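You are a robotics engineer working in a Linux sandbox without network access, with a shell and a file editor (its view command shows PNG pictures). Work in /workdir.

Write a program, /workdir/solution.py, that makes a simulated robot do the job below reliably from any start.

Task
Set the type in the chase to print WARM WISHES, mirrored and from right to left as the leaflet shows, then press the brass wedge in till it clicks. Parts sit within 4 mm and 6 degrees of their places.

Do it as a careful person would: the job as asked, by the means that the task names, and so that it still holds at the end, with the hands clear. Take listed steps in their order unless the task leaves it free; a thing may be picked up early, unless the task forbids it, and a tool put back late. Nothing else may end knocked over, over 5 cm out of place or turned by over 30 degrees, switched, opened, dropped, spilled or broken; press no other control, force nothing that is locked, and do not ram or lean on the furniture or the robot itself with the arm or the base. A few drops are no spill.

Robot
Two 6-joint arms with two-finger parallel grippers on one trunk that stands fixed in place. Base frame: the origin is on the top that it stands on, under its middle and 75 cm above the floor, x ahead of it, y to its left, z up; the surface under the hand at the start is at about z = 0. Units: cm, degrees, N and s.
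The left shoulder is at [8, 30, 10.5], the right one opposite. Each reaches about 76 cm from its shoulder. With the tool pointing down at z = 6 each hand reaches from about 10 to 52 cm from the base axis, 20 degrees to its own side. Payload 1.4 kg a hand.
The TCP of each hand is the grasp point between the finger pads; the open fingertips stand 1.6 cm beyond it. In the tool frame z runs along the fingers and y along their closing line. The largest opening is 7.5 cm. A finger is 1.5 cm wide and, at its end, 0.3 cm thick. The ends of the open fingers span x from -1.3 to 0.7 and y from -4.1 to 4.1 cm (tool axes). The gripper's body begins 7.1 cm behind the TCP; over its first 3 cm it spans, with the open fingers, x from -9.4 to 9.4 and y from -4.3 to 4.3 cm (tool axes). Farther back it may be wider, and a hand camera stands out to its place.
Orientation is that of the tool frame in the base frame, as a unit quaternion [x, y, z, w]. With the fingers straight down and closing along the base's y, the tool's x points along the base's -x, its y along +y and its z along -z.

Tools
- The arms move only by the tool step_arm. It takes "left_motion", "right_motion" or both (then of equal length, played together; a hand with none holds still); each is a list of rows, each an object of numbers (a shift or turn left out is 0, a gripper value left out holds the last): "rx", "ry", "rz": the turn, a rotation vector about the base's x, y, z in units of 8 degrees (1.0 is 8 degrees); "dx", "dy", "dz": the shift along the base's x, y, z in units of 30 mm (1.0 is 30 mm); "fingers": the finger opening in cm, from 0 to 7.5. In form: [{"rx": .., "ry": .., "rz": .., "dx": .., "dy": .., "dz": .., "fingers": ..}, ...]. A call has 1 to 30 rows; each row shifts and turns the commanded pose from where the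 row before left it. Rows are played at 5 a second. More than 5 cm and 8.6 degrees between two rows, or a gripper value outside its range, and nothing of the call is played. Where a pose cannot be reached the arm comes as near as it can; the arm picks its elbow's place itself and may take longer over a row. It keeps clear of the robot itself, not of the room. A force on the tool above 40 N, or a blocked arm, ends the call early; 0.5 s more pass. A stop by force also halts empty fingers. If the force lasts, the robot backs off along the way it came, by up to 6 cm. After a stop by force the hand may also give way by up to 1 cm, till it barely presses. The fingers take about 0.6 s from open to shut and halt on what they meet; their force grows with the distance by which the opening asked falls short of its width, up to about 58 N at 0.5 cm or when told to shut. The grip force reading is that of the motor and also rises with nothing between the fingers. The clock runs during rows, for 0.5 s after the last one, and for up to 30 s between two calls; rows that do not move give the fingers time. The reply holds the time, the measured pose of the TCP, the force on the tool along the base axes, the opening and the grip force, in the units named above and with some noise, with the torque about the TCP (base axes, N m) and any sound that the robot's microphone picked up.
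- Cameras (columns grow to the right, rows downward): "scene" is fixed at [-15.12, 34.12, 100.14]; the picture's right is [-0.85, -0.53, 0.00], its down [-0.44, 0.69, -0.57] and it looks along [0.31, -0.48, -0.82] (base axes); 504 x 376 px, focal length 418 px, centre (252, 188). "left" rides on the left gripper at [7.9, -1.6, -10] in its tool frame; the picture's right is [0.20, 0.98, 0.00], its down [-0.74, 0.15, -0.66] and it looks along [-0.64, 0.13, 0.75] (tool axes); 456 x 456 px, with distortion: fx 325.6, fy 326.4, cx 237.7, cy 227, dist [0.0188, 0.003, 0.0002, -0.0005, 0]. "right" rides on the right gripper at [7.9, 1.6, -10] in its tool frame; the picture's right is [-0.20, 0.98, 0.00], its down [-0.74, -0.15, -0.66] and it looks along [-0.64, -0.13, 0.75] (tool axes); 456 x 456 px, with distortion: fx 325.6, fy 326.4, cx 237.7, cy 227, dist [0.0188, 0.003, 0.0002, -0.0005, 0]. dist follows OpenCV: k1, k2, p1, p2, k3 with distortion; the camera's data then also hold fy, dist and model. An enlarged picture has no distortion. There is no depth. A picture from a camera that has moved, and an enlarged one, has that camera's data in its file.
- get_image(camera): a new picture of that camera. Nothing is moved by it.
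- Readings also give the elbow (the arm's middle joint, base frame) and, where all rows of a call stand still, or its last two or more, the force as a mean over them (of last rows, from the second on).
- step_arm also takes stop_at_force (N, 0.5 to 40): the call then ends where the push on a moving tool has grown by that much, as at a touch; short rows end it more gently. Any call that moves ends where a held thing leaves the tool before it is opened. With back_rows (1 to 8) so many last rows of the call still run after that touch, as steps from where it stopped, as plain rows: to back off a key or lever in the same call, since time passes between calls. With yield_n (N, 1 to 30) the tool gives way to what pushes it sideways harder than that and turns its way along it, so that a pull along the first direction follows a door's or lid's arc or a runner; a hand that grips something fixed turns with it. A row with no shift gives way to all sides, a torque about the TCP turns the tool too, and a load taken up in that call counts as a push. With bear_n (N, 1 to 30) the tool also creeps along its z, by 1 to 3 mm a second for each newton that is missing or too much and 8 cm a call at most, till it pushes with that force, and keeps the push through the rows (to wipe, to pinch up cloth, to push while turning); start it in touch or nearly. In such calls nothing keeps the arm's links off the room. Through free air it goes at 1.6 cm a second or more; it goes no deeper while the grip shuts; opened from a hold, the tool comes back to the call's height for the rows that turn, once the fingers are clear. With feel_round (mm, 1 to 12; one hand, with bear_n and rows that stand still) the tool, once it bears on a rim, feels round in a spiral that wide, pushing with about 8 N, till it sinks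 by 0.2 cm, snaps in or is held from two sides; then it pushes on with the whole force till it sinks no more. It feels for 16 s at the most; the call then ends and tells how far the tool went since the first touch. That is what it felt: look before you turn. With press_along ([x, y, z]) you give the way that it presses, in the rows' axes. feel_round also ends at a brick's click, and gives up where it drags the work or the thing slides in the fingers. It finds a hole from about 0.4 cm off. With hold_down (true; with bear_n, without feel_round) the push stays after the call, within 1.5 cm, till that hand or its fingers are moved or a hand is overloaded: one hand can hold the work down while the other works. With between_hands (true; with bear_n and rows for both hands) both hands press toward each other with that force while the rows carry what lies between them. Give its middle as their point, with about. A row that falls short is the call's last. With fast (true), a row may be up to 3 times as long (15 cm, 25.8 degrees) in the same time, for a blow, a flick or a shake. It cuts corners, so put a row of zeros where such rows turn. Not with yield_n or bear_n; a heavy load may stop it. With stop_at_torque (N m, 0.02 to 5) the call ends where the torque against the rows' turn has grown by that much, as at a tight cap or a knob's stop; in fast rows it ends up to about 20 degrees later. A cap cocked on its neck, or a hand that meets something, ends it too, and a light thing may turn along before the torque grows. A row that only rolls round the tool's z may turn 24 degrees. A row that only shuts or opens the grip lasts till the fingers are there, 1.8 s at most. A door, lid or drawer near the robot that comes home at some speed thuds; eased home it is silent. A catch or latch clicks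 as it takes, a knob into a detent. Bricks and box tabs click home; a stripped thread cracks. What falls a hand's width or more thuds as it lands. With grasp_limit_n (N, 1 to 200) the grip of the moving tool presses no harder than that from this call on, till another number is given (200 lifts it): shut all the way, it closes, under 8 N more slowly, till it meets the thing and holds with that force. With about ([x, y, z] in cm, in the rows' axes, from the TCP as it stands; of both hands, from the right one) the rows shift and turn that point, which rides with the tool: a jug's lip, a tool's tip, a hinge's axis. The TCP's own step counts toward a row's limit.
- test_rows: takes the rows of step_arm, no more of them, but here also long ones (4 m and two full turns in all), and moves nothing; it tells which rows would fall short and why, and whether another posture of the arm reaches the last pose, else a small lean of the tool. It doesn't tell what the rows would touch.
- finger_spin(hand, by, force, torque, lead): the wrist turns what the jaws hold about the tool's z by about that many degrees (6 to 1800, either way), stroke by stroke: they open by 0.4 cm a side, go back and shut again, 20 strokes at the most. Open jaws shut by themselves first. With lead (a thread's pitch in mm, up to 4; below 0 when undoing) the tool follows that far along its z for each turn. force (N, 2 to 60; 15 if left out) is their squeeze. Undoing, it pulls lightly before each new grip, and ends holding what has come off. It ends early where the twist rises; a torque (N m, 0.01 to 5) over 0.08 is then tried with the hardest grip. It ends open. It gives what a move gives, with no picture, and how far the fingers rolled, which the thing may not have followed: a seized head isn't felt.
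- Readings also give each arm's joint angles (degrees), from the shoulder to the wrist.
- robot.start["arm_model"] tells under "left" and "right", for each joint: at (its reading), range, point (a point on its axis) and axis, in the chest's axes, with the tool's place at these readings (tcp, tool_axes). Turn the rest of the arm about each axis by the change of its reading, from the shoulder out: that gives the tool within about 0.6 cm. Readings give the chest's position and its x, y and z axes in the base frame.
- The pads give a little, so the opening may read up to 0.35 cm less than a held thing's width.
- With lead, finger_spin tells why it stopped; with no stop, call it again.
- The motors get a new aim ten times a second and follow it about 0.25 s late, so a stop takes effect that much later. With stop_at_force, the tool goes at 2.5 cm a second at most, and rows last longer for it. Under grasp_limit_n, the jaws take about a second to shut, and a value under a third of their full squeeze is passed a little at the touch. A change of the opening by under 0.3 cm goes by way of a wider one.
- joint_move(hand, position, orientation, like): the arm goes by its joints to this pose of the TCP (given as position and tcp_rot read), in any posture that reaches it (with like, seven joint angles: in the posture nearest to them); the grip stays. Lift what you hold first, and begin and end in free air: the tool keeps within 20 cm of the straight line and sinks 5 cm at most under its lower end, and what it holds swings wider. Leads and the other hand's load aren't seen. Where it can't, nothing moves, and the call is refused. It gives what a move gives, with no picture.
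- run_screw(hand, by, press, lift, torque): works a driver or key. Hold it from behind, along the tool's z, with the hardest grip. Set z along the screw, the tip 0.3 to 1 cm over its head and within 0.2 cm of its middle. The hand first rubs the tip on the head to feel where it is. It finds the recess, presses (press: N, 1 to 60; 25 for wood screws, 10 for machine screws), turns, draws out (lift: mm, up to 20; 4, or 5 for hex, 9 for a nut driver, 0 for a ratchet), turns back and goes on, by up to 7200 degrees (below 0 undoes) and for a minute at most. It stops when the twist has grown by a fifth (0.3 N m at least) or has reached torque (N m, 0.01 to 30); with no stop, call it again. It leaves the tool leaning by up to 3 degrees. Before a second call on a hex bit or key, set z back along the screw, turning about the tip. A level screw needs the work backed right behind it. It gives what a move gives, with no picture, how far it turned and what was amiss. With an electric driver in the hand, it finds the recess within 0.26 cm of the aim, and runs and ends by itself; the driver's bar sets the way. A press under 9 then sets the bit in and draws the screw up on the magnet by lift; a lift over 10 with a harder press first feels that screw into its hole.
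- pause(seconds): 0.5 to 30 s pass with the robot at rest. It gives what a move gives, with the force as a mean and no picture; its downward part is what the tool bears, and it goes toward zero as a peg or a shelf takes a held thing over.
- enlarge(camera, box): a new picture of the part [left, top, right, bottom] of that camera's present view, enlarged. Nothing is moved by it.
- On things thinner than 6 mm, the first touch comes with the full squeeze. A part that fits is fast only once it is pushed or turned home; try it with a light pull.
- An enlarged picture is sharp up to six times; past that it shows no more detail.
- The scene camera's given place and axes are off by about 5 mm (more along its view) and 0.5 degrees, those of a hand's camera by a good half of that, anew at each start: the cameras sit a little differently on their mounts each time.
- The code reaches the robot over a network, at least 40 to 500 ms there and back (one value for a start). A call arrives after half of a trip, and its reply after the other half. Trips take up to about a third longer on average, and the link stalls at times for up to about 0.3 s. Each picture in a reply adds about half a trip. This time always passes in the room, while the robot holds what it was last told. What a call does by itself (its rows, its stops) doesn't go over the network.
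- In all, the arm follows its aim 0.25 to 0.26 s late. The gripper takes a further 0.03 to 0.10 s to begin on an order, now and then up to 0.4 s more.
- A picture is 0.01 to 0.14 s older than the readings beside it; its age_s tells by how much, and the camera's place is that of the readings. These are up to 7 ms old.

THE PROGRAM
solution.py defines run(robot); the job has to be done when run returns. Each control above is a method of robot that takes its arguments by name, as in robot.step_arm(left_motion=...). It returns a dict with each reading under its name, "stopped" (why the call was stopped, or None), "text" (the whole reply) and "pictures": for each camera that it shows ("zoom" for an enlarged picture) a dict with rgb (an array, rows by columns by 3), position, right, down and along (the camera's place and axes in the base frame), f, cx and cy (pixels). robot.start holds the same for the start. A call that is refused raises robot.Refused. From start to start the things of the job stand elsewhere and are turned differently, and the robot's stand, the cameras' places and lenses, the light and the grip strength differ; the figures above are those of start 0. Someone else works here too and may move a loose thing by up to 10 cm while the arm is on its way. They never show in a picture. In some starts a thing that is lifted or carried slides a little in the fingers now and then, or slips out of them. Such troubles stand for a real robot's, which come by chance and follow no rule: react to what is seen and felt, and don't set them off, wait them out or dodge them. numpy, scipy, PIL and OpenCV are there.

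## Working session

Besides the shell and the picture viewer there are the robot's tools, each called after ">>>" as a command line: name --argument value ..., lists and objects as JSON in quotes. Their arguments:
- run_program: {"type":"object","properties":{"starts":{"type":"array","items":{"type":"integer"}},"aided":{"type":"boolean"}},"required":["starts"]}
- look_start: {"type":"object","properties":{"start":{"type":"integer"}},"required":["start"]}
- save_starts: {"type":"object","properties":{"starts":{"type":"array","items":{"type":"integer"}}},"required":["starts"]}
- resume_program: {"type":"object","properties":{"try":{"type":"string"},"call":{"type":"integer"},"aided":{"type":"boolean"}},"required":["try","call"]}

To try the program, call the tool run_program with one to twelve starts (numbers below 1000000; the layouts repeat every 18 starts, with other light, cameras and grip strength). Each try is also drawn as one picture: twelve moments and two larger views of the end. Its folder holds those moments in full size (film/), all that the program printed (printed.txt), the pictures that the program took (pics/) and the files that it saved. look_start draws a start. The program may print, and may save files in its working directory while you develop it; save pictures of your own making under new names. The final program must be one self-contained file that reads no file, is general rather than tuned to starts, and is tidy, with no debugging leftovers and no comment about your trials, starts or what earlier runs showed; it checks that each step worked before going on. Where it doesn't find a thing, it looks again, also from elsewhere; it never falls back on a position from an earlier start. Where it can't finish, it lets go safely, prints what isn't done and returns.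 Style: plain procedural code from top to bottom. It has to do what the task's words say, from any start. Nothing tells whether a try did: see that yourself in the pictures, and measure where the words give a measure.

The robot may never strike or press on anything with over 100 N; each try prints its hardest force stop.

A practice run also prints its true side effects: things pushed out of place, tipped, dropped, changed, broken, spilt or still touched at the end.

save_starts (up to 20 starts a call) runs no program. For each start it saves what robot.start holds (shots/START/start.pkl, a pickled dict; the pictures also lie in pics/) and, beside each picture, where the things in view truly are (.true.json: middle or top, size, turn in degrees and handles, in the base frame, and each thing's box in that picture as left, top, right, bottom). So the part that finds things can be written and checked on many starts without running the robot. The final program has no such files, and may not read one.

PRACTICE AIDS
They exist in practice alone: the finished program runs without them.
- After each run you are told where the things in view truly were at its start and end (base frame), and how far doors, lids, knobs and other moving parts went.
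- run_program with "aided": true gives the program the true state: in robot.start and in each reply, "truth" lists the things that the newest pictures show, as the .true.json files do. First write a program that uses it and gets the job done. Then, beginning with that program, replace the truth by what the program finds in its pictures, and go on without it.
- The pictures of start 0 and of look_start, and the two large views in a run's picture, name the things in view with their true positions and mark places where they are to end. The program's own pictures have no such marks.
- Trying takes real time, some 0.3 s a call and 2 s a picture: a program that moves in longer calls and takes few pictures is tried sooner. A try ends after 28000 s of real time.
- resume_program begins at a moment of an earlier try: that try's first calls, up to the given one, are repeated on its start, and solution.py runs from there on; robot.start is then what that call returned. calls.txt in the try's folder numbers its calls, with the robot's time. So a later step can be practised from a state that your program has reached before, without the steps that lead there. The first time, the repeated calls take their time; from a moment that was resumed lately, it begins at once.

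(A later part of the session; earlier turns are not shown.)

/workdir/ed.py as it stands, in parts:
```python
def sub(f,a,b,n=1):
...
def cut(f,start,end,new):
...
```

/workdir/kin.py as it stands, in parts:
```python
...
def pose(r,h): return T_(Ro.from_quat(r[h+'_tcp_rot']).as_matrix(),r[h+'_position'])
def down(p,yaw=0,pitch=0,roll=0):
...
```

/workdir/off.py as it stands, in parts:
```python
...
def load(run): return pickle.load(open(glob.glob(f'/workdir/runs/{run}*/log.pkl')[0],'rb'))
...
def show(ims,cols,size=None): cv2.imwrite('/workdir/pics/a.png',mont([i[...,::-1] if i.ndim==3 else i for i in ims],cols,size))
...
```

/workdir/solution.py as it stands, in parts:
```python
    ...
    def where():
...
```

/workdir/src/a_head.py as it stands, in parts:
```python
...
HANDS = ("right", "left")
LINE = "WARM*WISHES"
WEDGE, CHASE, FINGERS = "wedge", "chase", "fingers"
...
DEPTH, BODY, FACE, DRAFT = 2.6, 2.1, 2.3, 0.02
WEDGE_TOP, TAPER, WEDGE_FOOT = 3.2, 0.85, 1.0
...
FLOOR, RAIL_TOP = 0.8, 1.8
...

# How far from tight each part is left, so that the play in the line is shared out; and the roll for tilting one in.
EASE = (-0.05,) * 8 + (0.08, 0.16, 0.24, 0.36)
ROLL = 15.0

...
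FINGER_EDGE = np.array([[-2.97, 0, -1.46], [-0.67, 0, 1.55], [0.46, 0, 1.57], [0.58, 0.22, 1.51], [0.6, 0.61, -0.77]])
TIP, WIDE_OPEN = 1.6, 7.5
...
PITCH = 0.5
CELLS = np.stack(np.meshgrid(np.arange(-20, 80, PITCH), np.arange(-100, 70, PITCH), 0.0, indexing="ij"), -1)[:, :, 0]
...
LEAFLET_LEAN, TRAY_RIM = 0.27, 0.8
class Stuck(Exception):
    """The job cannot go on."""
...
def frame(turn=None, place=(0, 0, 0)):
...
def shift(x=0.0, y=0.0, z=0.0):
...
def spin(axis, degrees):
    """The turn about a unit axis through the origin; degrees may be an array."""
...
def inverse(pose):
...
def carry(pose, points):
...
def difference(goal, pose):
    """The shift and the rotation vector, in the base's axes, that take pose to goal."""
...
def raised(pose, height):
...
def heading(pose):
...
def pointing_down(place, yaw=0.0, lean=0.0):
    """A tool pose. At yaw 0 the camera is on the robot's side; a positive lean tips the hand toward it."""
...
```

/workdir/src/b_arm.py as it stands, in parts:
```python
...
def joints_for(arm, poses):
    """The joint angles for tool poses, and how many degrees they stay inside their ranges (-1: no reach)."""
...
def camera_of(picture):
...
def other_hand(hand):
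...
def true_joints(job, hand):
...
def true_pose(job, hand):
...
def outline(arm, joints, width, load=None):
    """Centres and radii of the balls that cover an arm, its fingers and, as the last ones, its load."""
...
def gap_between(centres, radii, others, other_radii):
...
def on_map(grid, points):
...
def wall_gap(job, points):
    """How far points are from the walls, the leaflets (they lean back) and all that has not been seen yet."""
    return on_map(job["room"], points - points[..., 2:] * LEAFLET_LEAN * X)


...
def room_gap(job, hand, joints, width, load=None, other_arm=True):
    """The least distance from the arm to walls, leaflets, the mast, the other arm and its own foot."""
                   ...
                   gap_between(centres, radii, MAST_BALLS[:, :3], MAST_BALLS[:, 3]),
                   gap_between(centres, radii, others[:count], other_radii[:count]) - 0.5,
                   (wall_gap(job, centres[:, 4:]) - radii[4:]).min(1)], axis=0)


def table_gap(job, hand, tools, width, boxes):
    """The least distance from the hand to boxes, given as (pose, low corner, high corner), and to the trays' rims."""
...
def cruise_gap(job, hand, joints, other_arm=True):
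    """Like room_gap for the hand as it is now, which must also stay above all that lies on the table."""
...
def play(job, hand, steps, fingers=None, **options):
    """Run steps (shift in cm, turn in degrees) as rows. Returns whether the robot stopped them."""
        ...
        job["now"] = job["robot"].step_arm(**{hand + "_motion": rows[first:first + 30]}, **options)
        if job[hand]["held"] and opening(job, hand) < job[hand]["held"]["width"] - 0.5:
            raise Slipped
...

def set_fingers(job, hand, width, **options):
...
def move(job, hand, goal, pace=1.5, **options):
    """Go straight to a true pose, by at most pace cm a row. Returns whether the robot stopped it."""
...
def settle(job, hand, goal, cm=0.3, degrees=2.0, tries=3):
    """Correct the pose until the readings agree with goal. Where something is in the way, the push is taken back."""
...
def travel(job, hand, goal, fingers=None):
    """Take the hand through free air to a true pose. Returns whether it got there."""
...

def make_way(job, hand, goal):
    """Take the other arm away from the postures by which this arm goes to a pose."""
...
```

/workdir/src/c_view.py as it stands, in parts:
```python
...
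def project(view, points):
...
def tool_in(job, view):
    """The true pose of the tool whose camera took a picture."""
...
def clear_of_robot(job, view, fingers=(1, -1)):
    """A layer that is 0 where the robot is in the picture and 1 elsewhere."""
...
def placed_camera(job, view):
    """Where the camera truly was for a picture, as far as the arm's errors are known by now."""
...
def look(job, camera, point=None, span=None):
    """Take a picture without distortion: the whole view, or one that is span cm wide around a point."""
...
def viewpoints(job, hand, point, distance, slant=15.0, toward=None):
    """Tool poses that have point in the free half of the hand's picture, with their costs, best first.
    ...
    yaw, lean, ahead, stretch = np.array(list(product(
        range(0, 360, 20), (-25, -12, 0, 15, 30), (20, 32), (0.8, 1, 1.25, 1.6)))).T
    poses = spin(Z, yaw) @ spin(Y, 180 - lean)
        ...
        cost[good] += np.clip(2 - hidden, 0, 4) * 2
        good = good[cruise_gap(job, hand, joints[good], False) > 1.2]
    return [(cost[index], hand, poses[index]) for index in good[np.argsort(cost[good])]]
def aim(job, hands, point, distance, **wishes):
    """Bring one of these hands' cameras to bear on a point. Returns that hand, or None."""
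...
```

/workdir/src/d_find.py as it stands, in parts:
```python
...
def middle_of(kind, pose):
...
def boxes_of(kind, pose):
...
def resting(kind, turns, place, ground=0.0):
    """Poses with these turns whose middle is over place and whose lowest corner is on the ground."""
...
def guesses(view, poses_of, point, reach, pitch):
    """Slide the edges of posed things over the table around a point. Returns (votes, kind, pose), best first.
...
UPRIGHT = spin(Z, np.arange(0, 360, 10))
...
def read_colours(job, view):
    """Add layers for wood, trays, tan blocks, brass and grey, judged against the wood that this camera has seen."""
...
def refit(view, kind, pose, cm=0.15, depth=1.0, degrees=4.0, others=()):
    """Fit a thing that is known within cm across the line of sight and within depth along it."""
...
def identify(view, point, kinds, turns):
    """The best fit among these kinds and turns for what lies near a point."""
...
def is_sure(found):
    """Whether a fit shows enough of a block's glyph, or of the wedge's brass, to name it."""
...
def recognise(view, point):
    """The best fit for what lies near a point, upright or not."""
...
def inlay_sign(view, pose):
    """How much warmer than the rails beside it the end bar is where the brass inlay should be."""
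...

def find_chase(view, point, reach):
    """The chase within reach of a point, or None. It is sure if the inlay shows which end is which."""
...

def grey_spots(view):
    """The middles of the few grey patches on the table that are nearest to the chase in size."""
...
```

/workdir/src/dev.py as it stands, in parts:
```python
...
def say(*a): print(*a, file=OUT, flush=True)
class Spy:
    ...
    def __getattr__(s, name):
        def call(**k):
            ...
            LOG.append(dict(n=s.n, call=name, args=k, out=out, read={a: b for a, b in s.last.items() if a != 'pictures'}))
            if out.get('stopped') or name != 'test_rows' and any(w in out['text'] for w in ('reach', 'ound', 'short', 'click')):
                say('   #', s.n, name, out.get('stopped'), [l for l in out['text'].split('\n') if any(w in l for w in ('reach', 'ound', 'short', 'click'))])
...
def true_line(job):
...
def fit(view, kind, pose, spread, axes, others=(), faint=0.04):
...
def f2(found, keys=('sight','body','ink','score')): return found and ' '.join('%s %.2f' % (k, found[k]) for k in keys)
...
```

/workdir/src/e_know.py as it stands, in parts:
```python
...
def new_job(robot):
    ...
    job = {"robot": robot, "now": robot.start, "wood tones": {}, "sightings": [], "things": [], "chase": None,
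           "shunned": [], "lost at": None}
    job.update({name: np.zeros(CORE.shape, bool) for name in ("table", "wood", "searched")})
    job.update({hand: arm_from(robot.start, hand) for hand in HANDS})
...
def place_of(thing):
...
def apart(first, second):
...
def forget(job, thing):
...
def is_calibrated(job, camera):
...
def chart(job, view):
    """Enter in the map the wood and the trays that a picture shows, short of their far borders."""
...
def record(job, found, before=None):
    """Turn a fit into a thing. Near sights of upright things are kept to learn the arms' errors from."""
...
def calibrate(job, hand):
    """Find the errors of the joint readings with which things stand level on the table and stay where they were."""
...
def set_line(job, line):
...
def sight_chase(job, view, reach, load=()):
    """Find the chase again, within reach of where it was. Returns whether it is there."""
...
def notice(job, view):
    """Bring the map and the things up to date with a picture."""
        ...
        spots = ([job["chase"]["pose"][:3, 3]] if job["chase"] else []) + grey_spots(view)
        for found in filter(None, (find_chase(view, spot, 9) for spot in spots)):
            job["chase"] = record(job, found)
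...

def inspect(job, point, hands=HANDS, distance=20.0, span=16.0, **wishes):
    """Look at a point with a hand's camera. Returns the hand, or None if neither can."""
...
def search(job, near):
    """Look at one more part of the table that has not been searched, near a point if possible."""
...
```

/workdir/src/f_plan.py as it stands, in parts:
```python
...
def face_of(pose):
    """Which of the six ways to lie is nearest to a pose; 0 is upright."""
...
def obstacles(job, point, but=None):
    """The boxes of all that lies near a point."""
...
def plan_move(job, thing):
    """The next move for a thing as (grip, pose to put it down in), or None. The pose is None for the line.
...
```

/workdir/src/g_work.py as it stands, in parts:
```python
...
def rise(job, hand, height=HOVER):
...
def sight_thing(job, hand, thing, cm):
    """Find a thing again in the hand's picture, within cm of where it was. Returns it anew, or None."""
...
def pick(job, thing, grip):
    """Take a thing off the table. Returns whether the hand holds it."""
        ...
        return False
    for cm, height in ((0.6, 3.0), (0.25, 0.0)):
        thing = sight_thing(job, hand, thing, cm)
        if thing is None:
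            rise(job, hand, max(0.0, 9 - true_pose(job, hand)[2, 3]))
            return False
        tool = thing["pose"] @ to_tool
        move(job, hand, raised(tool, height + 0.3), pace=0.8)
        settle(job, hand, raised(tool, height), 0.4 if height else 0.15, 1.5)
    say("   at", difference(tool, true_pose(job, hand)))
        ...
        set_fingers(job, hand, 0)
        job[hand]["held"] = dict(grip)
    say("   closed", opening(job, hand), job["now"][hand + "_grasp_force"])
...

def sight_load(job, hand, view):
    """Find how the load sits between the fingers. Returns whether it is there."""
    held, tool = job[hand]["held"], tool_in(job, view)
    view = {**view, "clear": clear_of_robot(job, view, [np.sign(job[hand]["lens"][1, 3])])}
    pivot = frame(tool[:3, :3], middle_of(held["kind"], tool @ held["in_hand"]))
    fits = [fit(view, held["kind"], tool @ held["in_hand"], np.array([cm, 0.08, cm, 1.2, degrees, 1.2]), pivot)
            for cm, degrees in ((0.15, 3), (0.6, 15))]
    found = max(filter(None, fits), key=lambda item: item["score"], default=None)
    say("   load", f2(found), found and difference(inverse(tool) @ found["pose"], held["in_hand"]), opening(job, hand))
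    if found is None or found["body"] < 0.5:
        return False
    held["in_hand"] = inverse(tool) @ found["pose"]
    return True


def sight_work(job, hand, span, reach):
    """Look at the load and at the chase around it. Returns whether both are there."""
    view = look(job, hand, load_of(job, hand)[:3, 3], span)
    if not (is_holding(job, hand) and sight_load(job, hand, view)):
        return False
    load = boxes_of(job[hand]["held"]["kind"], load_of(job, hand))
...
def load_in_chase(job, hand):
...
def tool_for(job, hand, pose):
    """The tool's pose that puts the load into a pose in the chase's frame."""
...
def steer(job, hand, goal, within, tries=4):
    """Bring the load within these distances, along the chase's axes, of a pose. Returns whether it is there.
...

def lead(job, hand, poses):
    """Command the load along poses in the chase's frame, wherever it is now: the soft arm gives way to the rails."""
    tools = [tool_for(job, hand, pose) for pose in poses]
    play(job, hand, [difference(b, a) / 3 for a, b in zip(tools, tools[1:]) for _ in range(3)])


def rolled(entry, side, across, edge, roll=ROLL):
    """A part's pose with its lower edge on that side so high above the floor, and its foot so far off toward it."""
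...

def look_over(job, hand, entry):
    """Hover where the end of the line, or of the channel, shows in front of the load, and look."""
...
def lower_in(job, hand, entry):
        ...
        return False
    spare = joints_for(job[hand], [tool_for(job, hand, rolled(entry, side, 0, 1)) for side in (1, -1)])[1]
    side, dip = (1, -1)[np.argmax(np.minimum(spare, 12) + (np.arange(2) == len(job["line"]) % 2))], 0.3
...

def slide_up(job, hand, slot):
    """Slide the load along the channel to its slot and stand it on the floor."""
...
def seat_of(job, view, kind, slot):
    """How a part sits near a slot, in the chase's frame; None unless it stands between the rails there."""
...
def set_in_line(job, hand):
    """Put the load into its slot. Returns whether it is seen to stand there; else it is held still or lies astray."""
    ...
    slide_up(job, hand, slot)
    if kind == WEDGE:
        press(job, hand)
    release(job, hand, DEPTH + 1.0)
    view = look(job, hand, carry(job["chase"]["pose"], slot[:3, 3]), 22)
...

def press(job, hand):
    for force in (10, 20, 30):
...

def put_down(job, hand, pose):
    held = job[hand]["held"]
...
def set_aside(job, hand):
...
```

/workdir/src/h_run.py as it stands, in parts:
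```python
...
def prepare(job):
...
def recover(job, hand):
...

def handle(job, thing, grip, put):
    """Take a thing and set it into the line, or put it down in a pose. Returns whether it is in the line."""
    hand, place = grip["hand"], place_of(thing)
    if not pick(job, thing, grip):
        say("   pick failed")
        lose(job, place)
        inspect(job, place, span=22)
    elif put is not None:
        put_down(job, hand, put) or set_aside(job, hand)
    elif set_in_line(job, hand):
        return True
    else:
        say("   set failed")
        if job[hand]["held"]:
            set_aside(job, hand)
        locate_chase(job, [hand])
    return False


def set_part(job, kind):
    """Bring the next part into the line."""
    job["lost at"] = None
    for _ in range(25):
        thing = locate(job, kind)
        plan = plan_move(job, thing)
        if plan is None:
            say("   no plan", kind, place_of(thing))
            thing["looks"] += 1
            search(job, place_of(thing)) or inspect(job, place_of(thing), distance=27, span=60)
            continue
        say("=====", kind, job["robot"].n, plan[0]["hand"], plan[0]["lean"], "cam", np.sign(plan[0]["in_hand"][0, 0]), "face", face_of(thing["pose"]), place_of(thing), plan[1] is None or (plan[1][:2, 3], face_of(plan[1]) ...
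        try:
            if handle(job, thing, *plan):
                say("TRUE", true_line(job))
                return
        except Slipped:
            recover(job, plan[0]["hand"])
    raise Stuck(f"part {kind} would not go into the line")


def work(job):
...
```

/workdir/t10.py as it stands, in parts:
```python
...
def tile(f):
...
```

```bash
cd /workdir && cat > mp.py <<'E'
from off import *
import re
ims=[]
for run in sys.argv[1:]:
    d=load(run); job=d['job']; im=np.zeros(CORE.shape+(3,),np.uint8)
    im[job['room']>0]=(70,70,70); im[job['table']]=(120,120,60); im[job['wood']]=(150,110,70); im[job['searched']]+=np.uint8([0,0,90])
    k=2; im=cv2.resize(im[::-1,::-1],None,fx=k*.75,fy=k*.75,interpolation=cv2.INTER_NEAREST); k*=.75
    px=lambda p:(int((69.5-p[1])/PITCH*k),int((79.5-p[0])/PITCH*k))
    for t in job['things']: cv2.putText(im,t['kind'][0] if t['sure'] else '?',px(place_of(t)+[-1,1,0]),0,.35,(0,255,0) if t['sure'] else (255,255,0),1)
    for l in open(glob.glob(f'runs/{run}*/out.txt')[0]):
        m=re.search(r'(search|unsure \S+) \[([^\]]*)\]',l)
        if m: cv2.circle(im,px([float(v) for v in m[2].split()]),2,(255,255,255) if m[1]=='search' else (255,0,0),-1)
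    for p in ((6,30),(6,-30),(0,0)): cv2.circle(im,px(p),int(4/PITCH*k),(0,255,255),1)
    ims.append(im)
show(ims,min(3,len(ims)))
E
python mp.py 016_start1 016_start3 016_start7
```

```text
(no output)
```

View /workdir/pics/a.png

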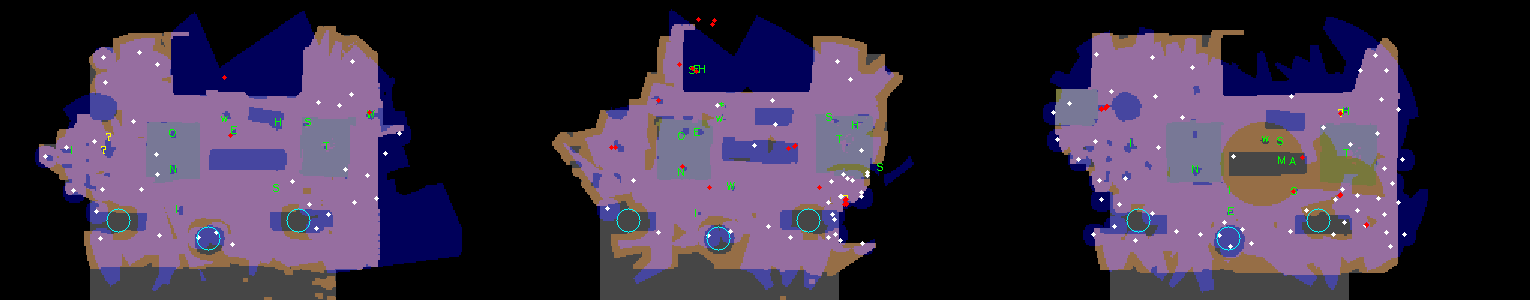

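```bash
cd /workdir && python t28.py 016_start1 W | grep -v "^left" | cut -c1-110 | head -24; grep -m8 -E "^chase|examine|search" runs/016_start7/out.txt | cut -c1-100; grep -E "unsure" runs/016_start3/out.txt | sed -n '7,13p' | cut -c1-90; python - <<'E'
from off import *
d=load('016_start3'); job=d['job']; set_line(job,job['line'])
for p in ((11.6,-42.4,1),(10,-52,0),(20,-52,0)):
    for h in HANDS: print(p,h,[(round(c,1),np.round(x[:3,3]).tolist()) for c,_,x in viewpoints(job,h,np.array(p,float),20)[:2]],[(round(c,1),np.round(x[:3,3]).tolist()) for c,_,x in viewpoints(job,h,np.array(p,float),27,22)[:2]])
E
```

```text
[('W', np.True_, [41.4, -53.6, 1.2])]
heading 30.861953382485027 face 0 room 4.5
right 0 -149 table 2.3 spare 18 4 own 20.6 oth 51.1 wall -2.8 hover -2.8
right 14 -149 table 2.3 spare 27 14 own 22.5 oth 51.1 wall -3.8 hover -3.8
right 26 -149 table 2.4 spare 34 21 own 22.5 oth 51.1 wall -5.0 hover -5.0
right 36 -149 table 2.4 spare 39 27 own 22.5 oth 51.1 wall -7.0 hover -7.0
right 43 -149 table 2.3 spare 43 30 own 22.6 oth 51.1 wall -8.0 hover -9.0
right 14  121 table 2.3 spare 35 22 own 20.6 oth 51.1 wall -3.4 hover -3.4
right 26  121 table 2.4 spare 53 40 own 23.1 oth 51.1 wall -0.4 hover -1.0
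right 36  121 table 2.4 spare 63 54 own 21.9 oth 51.1 wall 0.0 hover -2.0
right 43  121 table 2.3 spare 55 64 own 21.1 oth 51.1 wall -0.4 hover -0.9
right 0   31 table 2.3 spare 7 7 own 21.6 oth 51.1 wall -4.7 hover -6.0
right -12   31 table 2.3 spare 12 12 own 21.8 oth 51.1 wall -8.0 hover -8.0
right -24   31 table 2.0 spare 16 16 own 21.9 oth 51.1 wall -9.5 hover -10.3
right -31   31 table 1.6 spare 18 18 own 22.0 oth 51.1 wall -10.6 hover -12.0
[[ 43.  -46.    0. ]
 [ 43.  -41.    0. ]
 [ 47.5 -48.5   0. ]]
chase [ 24.8  -12.14   0.76] ?ESWHTwWRSONI
   examine W [49.64 10.97  1.45] 10.787523338153798 8.037805151417306
   examine W [ 32.44 -25.08   0.93] 10.010995415356478 8.307029140778594
   examine W [49.64 10.97  1.45] 10.787523338153798 8.037805151417306
   examine unsure H [ 41.51 -37.3    2.1 ] 6.501782172118412 0
   examine unsure I [ 15.77 -21.52   1.58] 1.475029519868251 0
   examine unsure A [  4.21 -46.02   1.22] 2.9335344401716226 0
   examine unsure A [  4.21 -46.02   1.22] 2.9335344401716226 1
   examine unsure E [58.05 13.04  0.78] 1.9298454152756068 0
   examine unsure E [55.72  7.42  2.26] 3.4943312360712917 0
   examine unsure I [72.77  1.42  1.18] 2.236498459536613 0
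   examine unsure I [72.77  1.42  1.18] 2.236498459536613 1
   examine unsure I [72.77  1.42  1.18] 2.236498459536613 2
   examine unsure wedge [56.81  8.53  2.6 ] 5.469133729509344 0
   examine unsure E [73.01  6.67  0.16] 5.641233135121891 0
(11.6, -42.4, 1) right [] []
(11.6, -42.4, 1) left [] [(np.float64(5.3), [13.0, -17.0, 17.0]), (np.float64(5.3), [4.0, -18.0, 17.0])]
(10, -52, 0) right [] []
(10, -52, 0) left [] []
(20, -52, 0) right [(np.float64(6.4), [29.0, -39.0, 10.0])] [(np.float64(4.9), [25.0, -35.0, 11.0]), (np.float64(5.0), [30.0, -38.0, 11.0])]
(20, -52, 0) left [] []
```

```bash
cd /workdir && python - <<'E'
from ed import *
# --- arms
sub('b_arm.py','''    return on_map(job["room"], points - points[..., 2:] * LEAFLET_LEAN * X)''','''    return on_map(job["room"], points - points[..., 2:] * LEAFLET_LEAN * X) + job["leeway"]''')
sub('b_arm.py','''other_radii[:count]) - 0.5,''','''other_radii[:count] + 1.5 * (np.arange(count) > 2)) - 0.5,''')
cut('b_arm.py','def make_way(',None,'''def step_aside(job, hand, lane, lane_radii):
    """Take an arm away from some balls."""
    arm, now = job[hand], true_joints(job, hand)

    def distance(joints):
        centres, radii = outline(arm, joints, WIDE_OPEN)
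        return np.minimum(gap_between(centres[:, 3:], radii[3:], lane, lane_radii), 10)

    stands = ((20, 13, 0), (26, 13, 0), (35, 13, 0), (22, 22, 25), (30, 30, 45))
    poses = np.array([shift(*arm["points"][0, :2]) @ spin(Z, swing) @ pointing_down((reach, 0, height), lean=lean)
                      for swing, (reach, height, lean) in product(range(-105, 106, 15), stands)])
    joints, spare = joints_for(arm, poses)
    gain = distance(joints) - distance(now) - np.abs(joints - now).max(1) / 40
    gain[(spare < 4) | (cruise_gap(job, hand, joints) < 1.5 + job["leeway"])] = 0
    for index in np.argsort(-gain)[:6]:
        if gain[index] < 1.5 or travel(job, hand, poses[index]):
            break


def make_way(job, hand, goal):
    """Take the other arm away from the postures by which this arm goes to a pose."""
    postures = np.linspace(true_joints(job, hand), joints_for(job[hand], goal)[0][0], 6)[1:]
    lane, radii = outline(job[hand], postures, WIDE_OPEN)
    step_aside(job, other_hand(hand), lane.reshape(-1, 3), np.tile(radii, len(postures)))


''')
sub('c_view.py','''(-25, -12, 0, 15, 30), (20, 32), (0.8, 1, 1.25, 1.6))''','''(-25, -12, 0, 15, 30, 45), (20, 32), (0.8, 1, 1.25, 1.6))''')
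sub('c_view.py','joints[good], False) > 1.2]','joints[good], False) > 1.2 + job["leeway"]]')
# --- chase keeps its direction
cut('d_find.py','def find_chase(','def grey_spots(','''def find_chase(view, point, reach, known=None):
    """The chase within reach of a point, or None.

    It is sure if its heading was known before, or if the inlay shows which end is which.
    """
    turns = np.arange(0, 180, 2.5) if known is None else known + np.arange(-45, 46, 2.5)
    best = guesses(view, {CHASE: resting(CHASE, spin(Z, turns), point)}, point * (X + Y) + 1.3 * Z, reach, 0.25)[:2]
    fits = [refit(view, CHASE, pose, 0.5, 1.0, 2.5) for _, _, pose in best]
    found = max(filter(None, fits), key=lambda item: item["score"], default=None)
    if found is None or found["body"] < (0.68 if known is None else 0.62) or found["score"] < 25:
        return None
    signs = [inlay_sign(view, found["pose"] @ spin(Z, turn)) for turn in (0, 180)] if known is None else [1, 0]
    found["pose"] = found["pose"] @ spin(Z, 180 * np.argmax(signs))
    found["sure"] = max(signs) - max(0, min(signs)) > 0.25
    return found


''')
sub('e_know.py','find_chase(view, spot, 9) for','find_chase(view, spot, 9, job["heading"]) for')
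sub('e_know.py','"lost at": None}','"lost at": None, "heading": None, "leeway": 0.0}')
cut('e_know.py','def inspect(',None,'''def glance(job, hand, point, span):
    """Look at a point from where the hand is."""
    known = is_calibrated(job, hand)
    view = look(job, hand, point, span)
    notice(job, view)
    calibrate(job, hand)
    if is_calibrated(job, hand) and not known:
        chart(job, {**view, "pose": placed_camera(job, view)})


def inspect(job, point, hands=HANDS, distance=20.0, span=16.0, **wishes):
    """Look at a point with a hand's camera. Returns whether one could."""
    hand = aim(job, hands, point, distance, **wishes)
    if hand:
        glance(job, hand, point, span)
    return hand is not None


def oversee(job, point, span):
    """Look at a point with the scene camera, with the arms out of its way. Returns whether it is in that picture."""
    lens = job["robot"].start["pictures"]["scene"]
    pixel = project({"pose": camera_of(lens), "f": lens["f"], "centre": (lens["cx"], lens["cy"])}, point)
    if (pixel < 8).any() or (pixel > np.array(lens["rgb"].shape[1::-1]) - 8).any():
        return False
    for hand in HANDS:
        step_aside(job, hand, np.linspace(point, (point + lens["position"]) / 2, 16), np.zeros(16))
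    notice(job, look(job, "scene", point, span))
    return True


def search(job, near, radius=200.0, from_above=True):
    """Look at one more part of the table that has not been searched, near a point. Returns whether there was one."""
    reach = np.minimum(*(apart(CELLS, job[hand]["points"][0]) for hand in HANDS))
    left = ~job["searched"] & (reach > 6) & (reach < 62) & (CELLS[..., 0] > -3) & (job["room"] > -5)
    left &= (apart(CELLS, near) < radius) & (apart(CELLS, np.zeros(3)) > 7)
    worth = cv2.GaussianBlur((left * np.where(job["room"] > 0, 1, 0.4)).astype(np.float32), (0, 0), 3 / PITCH)
    worth *= left * (worth > 0.12) / (1 + apart(CELLS, near) / 15)
    if worth.max() <= 0:
        return False
    point = CELLS[np.unravel_index(worth.argmax(), worth.shape)]
    say("   search", point)
    if not (from_above and oversee(job, point, 34) and on_map(job["searched"], point)):
        inspect(job, point, distance=27, span=60, slant=22)
    job["searched"] |= apart(CELLS, point) < 4
    return True


def lose(job, point):
    """Note that a part has got away near a point, so that the table around it is searched again."""
    job["searched"] &= apart(CELLS, point) > 15
    job["lost at"] = point * (X + Y)


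def examine(job, thing):
    """Look at a thing from near: from above, and then from its sides in turn. One that is not there is forgotten."""
    place, turn = place_of(thing), thing["looks"] % 5
    level = thing["pose"][:3, np.abs(thing["pose"][2, :3]).argmin()]
    toward = spin(Z, np.degrees(np.arctan2(level[1], level[0])) % 90 + 90 * turn)[:3, 0]
    thing["looks"] += 1
    near = inspect(job, place, **({"slant": 45, "toward": toward} if turn and not thing["sure"] else {}))
    if not near:
        oversee(job, place, 20)
    if any(other is thing for other in job["things"]) and (near and not thing["sure"] or thing["looks"] > 2):
        forget(job, thing)
    if thing["sure"] and not any(other["kind"] == thing["kind"] and apart(place_of(other), place) < 4 for other in job["things"]):
        lose(job, place)


def take_for_hidden(job, thing, kind):
    """Try whether a block that shows no glyph from any side is of this kind, lying on its face."""
    place = place_of(thing)
    thing["looks"] += 1
    hand = aim(job, HANDS, place, 20, slant=30)
    if hand:
        view = look(job, hand, place, 12)
        read_colours(job, view)
        found, best = identify(view, place, [kind], UPRIGHT @ spin(X, 180)), recognise(view, place)
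        say("   hidden", f2(found, ("sight", "body", "score", "tan")), f2(best))
        if found and best and not is_sure(best) and found["body"] > 0.66 and found["score"] > best["score"] - 1.5:
            forget(job, thing)
            job["things"].append({**record(job, found), "sure": True})


def locate(job, kind):
    """A thing of this kind, seen from near if that can be done. The table is searched three times for it."""
    rounds = 0
    for _ in range(150):
        alike = [place_of(thing) for thing in job["things"] if thing["kind"] == kind]
        near = job["lost at"] if job["lost at"] is not None else (alike + [job["chase"]["pose"][:3, 3]])[0]
        on_table = [thing for thing in job["things"] if on_map(job["room"], place_of(thing)) > 0]
        sure = [thing for thing in on_table if thing["sure"] and thing["kind"] == kind]
        unsure = sorted((thing for thing in on_table if not thing["sure"] and thing["looks"] < 6), key=lambda thing: (
            thing["looks"] > 0, thing["kind"] != kind, apart(place_of(thing), near) / 10 - thing["score"]))
        likely = [thing for thing in unsure if thing["looks"] == 0 or thing["scale"] > 15 and thing["score"] > 2.5 and thing["looks"] < 5]
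        if sure:
            thing = min(sure, key=lambda item: item["looks"] / 3 - min(item["score"], 6))
            if thing["scale"] > 15 and (thing["camera"] != "scene" or thing["looks"]) or thing["looks"] > 1:
                return thing
            say("   examine", kind, place_of(thing), thing["score"], thing["scale"])
            examine(job, thing)
        elif likely:
            say("   examine unsure", likely[0]["kind"], place_of(likely[0]), likely[0]["score"], likely[0]["looks"])
            examine(job, likely[0])
        elif any(thing["looks"] == 5 and thing["scale"] > 15 for thing in unsure) and job["lost at"] is not None:
            take_for_hidden(job, next(thing for thing in unsure if thing["looks"] == 5 and thing["scale"] > 15), kind)
        elif search(job, near, from_above=rounds != 1):
            continue
        elif unsure:
            say("   examine unsure", unsure[0]["kind"], place_of(unsure[0]), unsure[0]["score"], unsure[0]["looks"])
            take_for_hidden(job, unsure[0], kind) if unsure[0]["looks"] == 5 else examine(job, unsure[0])
        elif rounds < 2:
            rounds += 1
            job["searched"][:] = False
            job["things"] = [thing for thing in on_table if thing["sure"]]
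        else:
            break
    raise Stuck(f"no part {kind} is to be found")


def locate_chase(job, hands=HANDS):
    """Find the chase, and see from above which end is which."""
    for attempt in range(16):
        if job["chase"] is None:
            if not search(job, np.array([28.0, 0, 0]) if job["lost at"] is None else job["lost at"]):
                job["searched"][:] = False
            continue
        old = job["chase"]
        old["sure"] = False
        inspect(job, old["pose"][:3, 3], hands, distance=30, span=45, slant=15 + 10 * (attempt % 3))
        if job["chase"]["sure"]:
            job["heading"] = heading(job["chase"]["pose"])
            return
        if job["chase"] is old and attempt % 2:
            lose(job, old["pose"][:3, 3])
            job["chase"] = None
        hands = HANDS
    raise Stuck("the chase is not to be found")


''')
# --- picking and setting
cut('g_work.py','''    for cm, height in ((0.6, 3.0)''','''        tool = thing["pose"] @ to_tool''','''    for cm, height in ((0.6, 3.0), (0.25, 0.0)):
        place = place_of(thing)
        thing = None if thing["camera"] == "scene" else sight_thing(job, hand, thing, cm)
        if thing is None:
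            rise(job, hand, max(0.0, 9 - true_pose(job, hand)[2, 3]))
            glance(job, hand, place, 24)
            return False
''')
sub('g_work.py','job[hand]["held"] = dict(grip)','job[hand]["held"] = {**grip, "as_taken": grip["in_hand"]}')
cut('g_work.py','def sight_load(','def sight_work(','''def sight_load(job, hand, view):
    """Find how the load sits between the fingers: about as it was taken, unless it has clearly slid."""
    held, tool = job[hand]["held"], tool_in(job, view)
    view = {**view, "clear": clear_of_robot(job, view, [np.sign(job[hand]["lens"][1, 3])])}
    load = tool @ held["as_taken"]
    pivot = frame(tool[:3, :3], middle_of(held["kind"], load))
    found, slid = (fit(view, held["kind"], load, np.array([cm, 0.08, cm, 1.2, degrees, 1.2]), pivot)
                   for cm, degrees in ((0.15, 1.5), (0.6, 15)))
    if slid and (found is None or slid["score"] > found["score"] + 1.0):
        found = slid
    say("   load", f2(found), found and difference(inverse(tool) @ found["pose"], held["as_taken"]), found is slid)
    if found is None or found["body"] < 0.5:
        return False
    held["in_hand"] = inverse(tool) @ found["pose"]
    if found is slid:
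        held["as_taken"] = held["in_hand"]
    return True


''')
cut('g_work.py','def rolled(','def look_over(','''def rolled(entry, roll, across, edge):
    """A part's pose, rolled to one side, with its foot so far off to that side and its lower edge so high above the floor."""
    height = edge + DEPTH / 2 * abs(np.sin(np.radians(roll)))
    return shift(entry[0, 3], np.sign(roll) * across, FLOOR + height) @ spin(X, -roll) @ frame(entry[:3, :3])


def tilt_in(job, hand, entry, roll, deeper):
    """Dip one lower edge of the load between the rails, lay its side against a rail and level it as it goes down."""
    rail = RAIL_TOP - FLOOR
    edge = rail - DEPTH / 2 * abs(np.sin(np.radians(roll))) - deeper
    steer(job, hand, rolled(entry, roll, -0.45, rail + 1.5), (0.4, 0.4, 0.4), 2)
    if not sight_work(job, hand, 20, 0.25):
        return False
    steer(job, hand, rolled(entry, roll, -0.5, rail + 0.35), (0.25, 0.2, 0.25), 3)
    dipped = rolled(entry, roll, -0.42, edge)
    steer(job, hand, dipped, (0.4, 0.3, 0.12), 2)
    for _ in range(4):
        miss = (load_in_chase(job, hand) - dipped)[:3, 3]
        say("      sweep", miss, np.round(job["now"][hand + "_ft_force"]))
        lead(job, hand, [dipped, shift(-0.5 * miss[0], 0.28 * np.sign(roll), -np.clip(0.8 * miss[2], -0.15, 0.25)) @ dipped], 1)
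    say("      swept", (load_in_chase(job, hand) - dipped)[:3, 3], np.round(job["now"][hand + "_ft_force"]))
    if (load_in_chase(job, hand) - entry)[1, 3] * np.sign(roll) > 0.5:
        return False
    ways = ((1, 0.7, edge), (0.5, 0.7, rail - 0.5), (0.2, 0.7, 0.3), (0, 0, 0.35))
    lead(job, hand, [rolled(entry, share * roll, across, height) for share, across, height in ways])
    say("      led", difference(load_in_chase(job, hand), entry), np.round(job["now"][hand + "_ft_force"]))
    return sight_work(job, hand, 20, 0.25) and load_in_chase(job, hand)[2, 3] < RAIL_TOP - 0.35


''')
sub('g_work.py','def lead(job, hand, poses):','def lead(job, hand, poses, rows=3):')
sub('g_work.py','[difference(b, a) / 3 for a, b in zip(tools, tools[1:]) for _ in range(3)]','[difference(b, a) / rows for a, b in zip(tools, tools[1:]) for _ in range(rows)]')
cut('g_work.py','''    spare = joints_for(job[hand], [tool_for''','def slide_up(','''    tools = np.array([tool_for(job, hand, rolled(entry, roll, -0.4, 0.7)) for roll in ROLLS])
    joints, spare = joints_for(job[hand], tools)
    room = np.minimum(room_gap(job, hand, joints, DEPTH), 3 * table_gap(job, hand, tools, DEPTH, obstacles(job, tool[:3, 3])))
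    rolls = np.array(ROLLS)[np.argsort(-np.minimum(spare, 8) - 4 * np.minimum(room, 1) - np.abs(ROLLS) / 5 - np.minimum(spare, 30) / 60)]
    say("   rolls", rolls, spare, room)
    move(job, hand, tool_for(job, hand, raised(entry, 4.0)))
    deeper = 0.0
    for roll in rolls[[0, 0, 1, 1]]:
        if tilt_in(job, hand, entry, roll, deeper):
            return True
        say("   MISSED", roll, load_in_chase(job, hand)[:3, 3] - entry[:3, 3])
        deeper = np.clip(deeper + 0.14 * np.sign(roll * load_in_chase(job, hand)[1, 3]), -0.2, 0.3)
        rise(job, hand, FLOOR + 3.5 - load_in_chase(job, hand)[2, 3])
    move(job, hand, tool_for(job, hand, raised(entry, HOVER)))
    return False


''')
sub('a_head.py','ROLL = 15.0','ROLLS = (21.0, -21.0, 14.0, -14.0)')
sub('a_head.py','and the roll for tilting one in','and the rolls for tilting one in')
sub('g_work.py','''    if kind == WEDGE:
        press(job, hand)
''','')
cut('g_work.py','def press(','def put_down(','')
sub('b_arm.py','''        if job[hand]["held"] and opening''','''        job["heard"] += [line for line in job["now"]["text"].splitlines() if line.startswith("heard")]
        if job[hand]["held"] and opening''')
sub('e_know.py','"leeway": 0.0}','"leeway": 0.0, "heard": []}')
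sub('dev.py',"('reach', 'ound', 'short', 'click')","('reach', 'heard', 'short')",2)
cut('h_run.py','def handle(',None,'''def handle(job, thing, grip, put):
    """Take a thing and set it into the line, or put it down in a pose. Returns whether it is in the line."""
    hand, place = grip["hand"], place_of(thing)
    if not pick(job, thing, grip):
        say("   pick failed")
        lose(job, place)
        if any(other is thing for other in job["things"]):
            examine(job, thing)
    elif put is not None:
        put_down(job, hand, put) or set_aside(job, hand)
    elif set_in_line(job, hand):
        return True
    else:
        say("   set failed")
        if job[hand]["held"]:
            set_aside(job, hand)
        locate_chase(job, [hand])
    return False


def set_part(job, kind):
    """Bring the next part into the line. Returns the hand that set it."""
    job["lost at"], job["leeway"] = None, 0.0
    for _ in range(30):
        thing = locate(job, kind)
        plan = plan_move(job, thing)
        if plan is None:
            say("   no plan", kind, place_of(thing), job["leeway"])
            if not search(job, place_of(thing), 16):
                job["leeway"] = min(job["leeway"] + 0.7, 2.8)
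                thing["looks"] += 1
                inspect(job, place_of(thing), distance=27, span=60) or oversee(job, place_of(thing), 34)
            continue
        say("=====", kind, job["robot"].n, plan[0]["hand"], plan[0]["lean"], "cam", np.sign(plan[0]["in_hand"][0, 0]), "face", face_of(thing["pose"]), place_of(thing), plan[1] is None or (plan[1][:2, 3], face_of(plan[1])), round(job["now"]["clock"]))
        try:
            if handle(job, thing, *plan):
                say("TRUE", true_line(job))
                return plan[0]["hand"]
        except Slipped:
            recover(job, plan[0]["hand"])
    raise Stuck(f"part {kind} would not go into the line")


def has_clicked(job):
    return any("snap" in sound or "click" in sound for sound in job["heard"])


def press_wedge(job, hand):
    """Press on the wedge's top with the shut fingers of the hand that hovers over it, until it clicks."""
    slot = job["line"][-1][1]
    set_line(job, job["line"][:-1])
    for force in (10, 14, 20, 25):
        set_fingers(job, hand, WIDE_OPEN)
        view = look(job, hand, carry(job["chase"]["pose"], slot[:3, 3]), 22)
        sight_chase(job, view, 0.4, boxes_of(WEDGE, job["chase"]["pose"] @ slot))
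        seat = seat_of(job, view, WEDGE, slot)
        top = carry(job["chase"]["pose"], ((slot if seat is None else seat)[0, 3], 0, FLOOR + WEDGE_TOP))
        turn = frame(true_pose(job, hand)[:3, :3])
        tips = carry(turn, FINGER_EDGE[1:3])
        tip = tips[tips[:, 2] < tips[:, 2].min() + 0.25].mean(0)
        above = shift(*(top - tip + 0.6 * Z)) @ turn
        set_fingers(job, hand, 0)
        move(job, hand, raised(above, 0.4), pace=0.8)
        settle(job, hand, above, 0.15)
        play(job, hand, np.zeros((14, 6)), bear_n=force, press_along=[0, 0, -1])
        say("   PRESS", force, difference(true_pose(job, hand), above), job["heard"])
        play(job, hand, [np.r_[0.5 * Z, 0, 0, 0]] * 5)
        move(job, hand, raised(above, 4.0))
        if has_clicked(job):
            set_line(job, job["line"] + [(WEDGE, slot)])
            return
    raise Stuck("the wedge has not clicked")


def work(job):
    prepare(job)
    for kind in LINE:
        set_part(job, kind)
    job["heard"].clear()
    press_wedge(job, set_part(job, WEDGE))
    set_fingers(job, "right", WIDE_OPEN)
    inspect(job, job["chase"]["pose"][:3, 3], distance=28, span=30)
    say("TRUE", true_line(job))
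''')
open('sm.sh','w').write('''for d in runs/$1*; do echo "${d#runs/}:"; grep -E "=====|MISSED|TRUE|failed|#|Stuck:|Error|no |SLIP|PRESS|unsure|search|hidden|LINE" $d/out.txt | awk '/TRUE/{l=$0;next} /=====/{printf "%s%s%s%s ", $2,substr($4,1,1),$5,($0~/True/?"":">put"); next} /search/{printf "s";next} /unsure/{printf "u"; next} /MISSED/{printf "MISS ";next} /no plan/{printf "NOPLAN ";next} /the other arm/{printf "o";next} /robot.s body/{printf "b";next} /hover failed/{printf "HOVER ";next} /pick failed/{printf "PICK ";next} /set failed/{printf "SET ";next} /heard: snap/&&/#/{printf "SNAP ";next} {gsub(/ +/," "); printf "{%s} ", substr($0,1,110)}END{print ""; gsub(/,y0|,t0|,2\\.0|,-?0\\.[01]/,"",l); print l}' | cut -c1-900; done
''')
E
sh mk.sh; ls runs/017_start0/pics/*zoom.png
```

```text
runs/017_start0/pics/588_zoom.png
```

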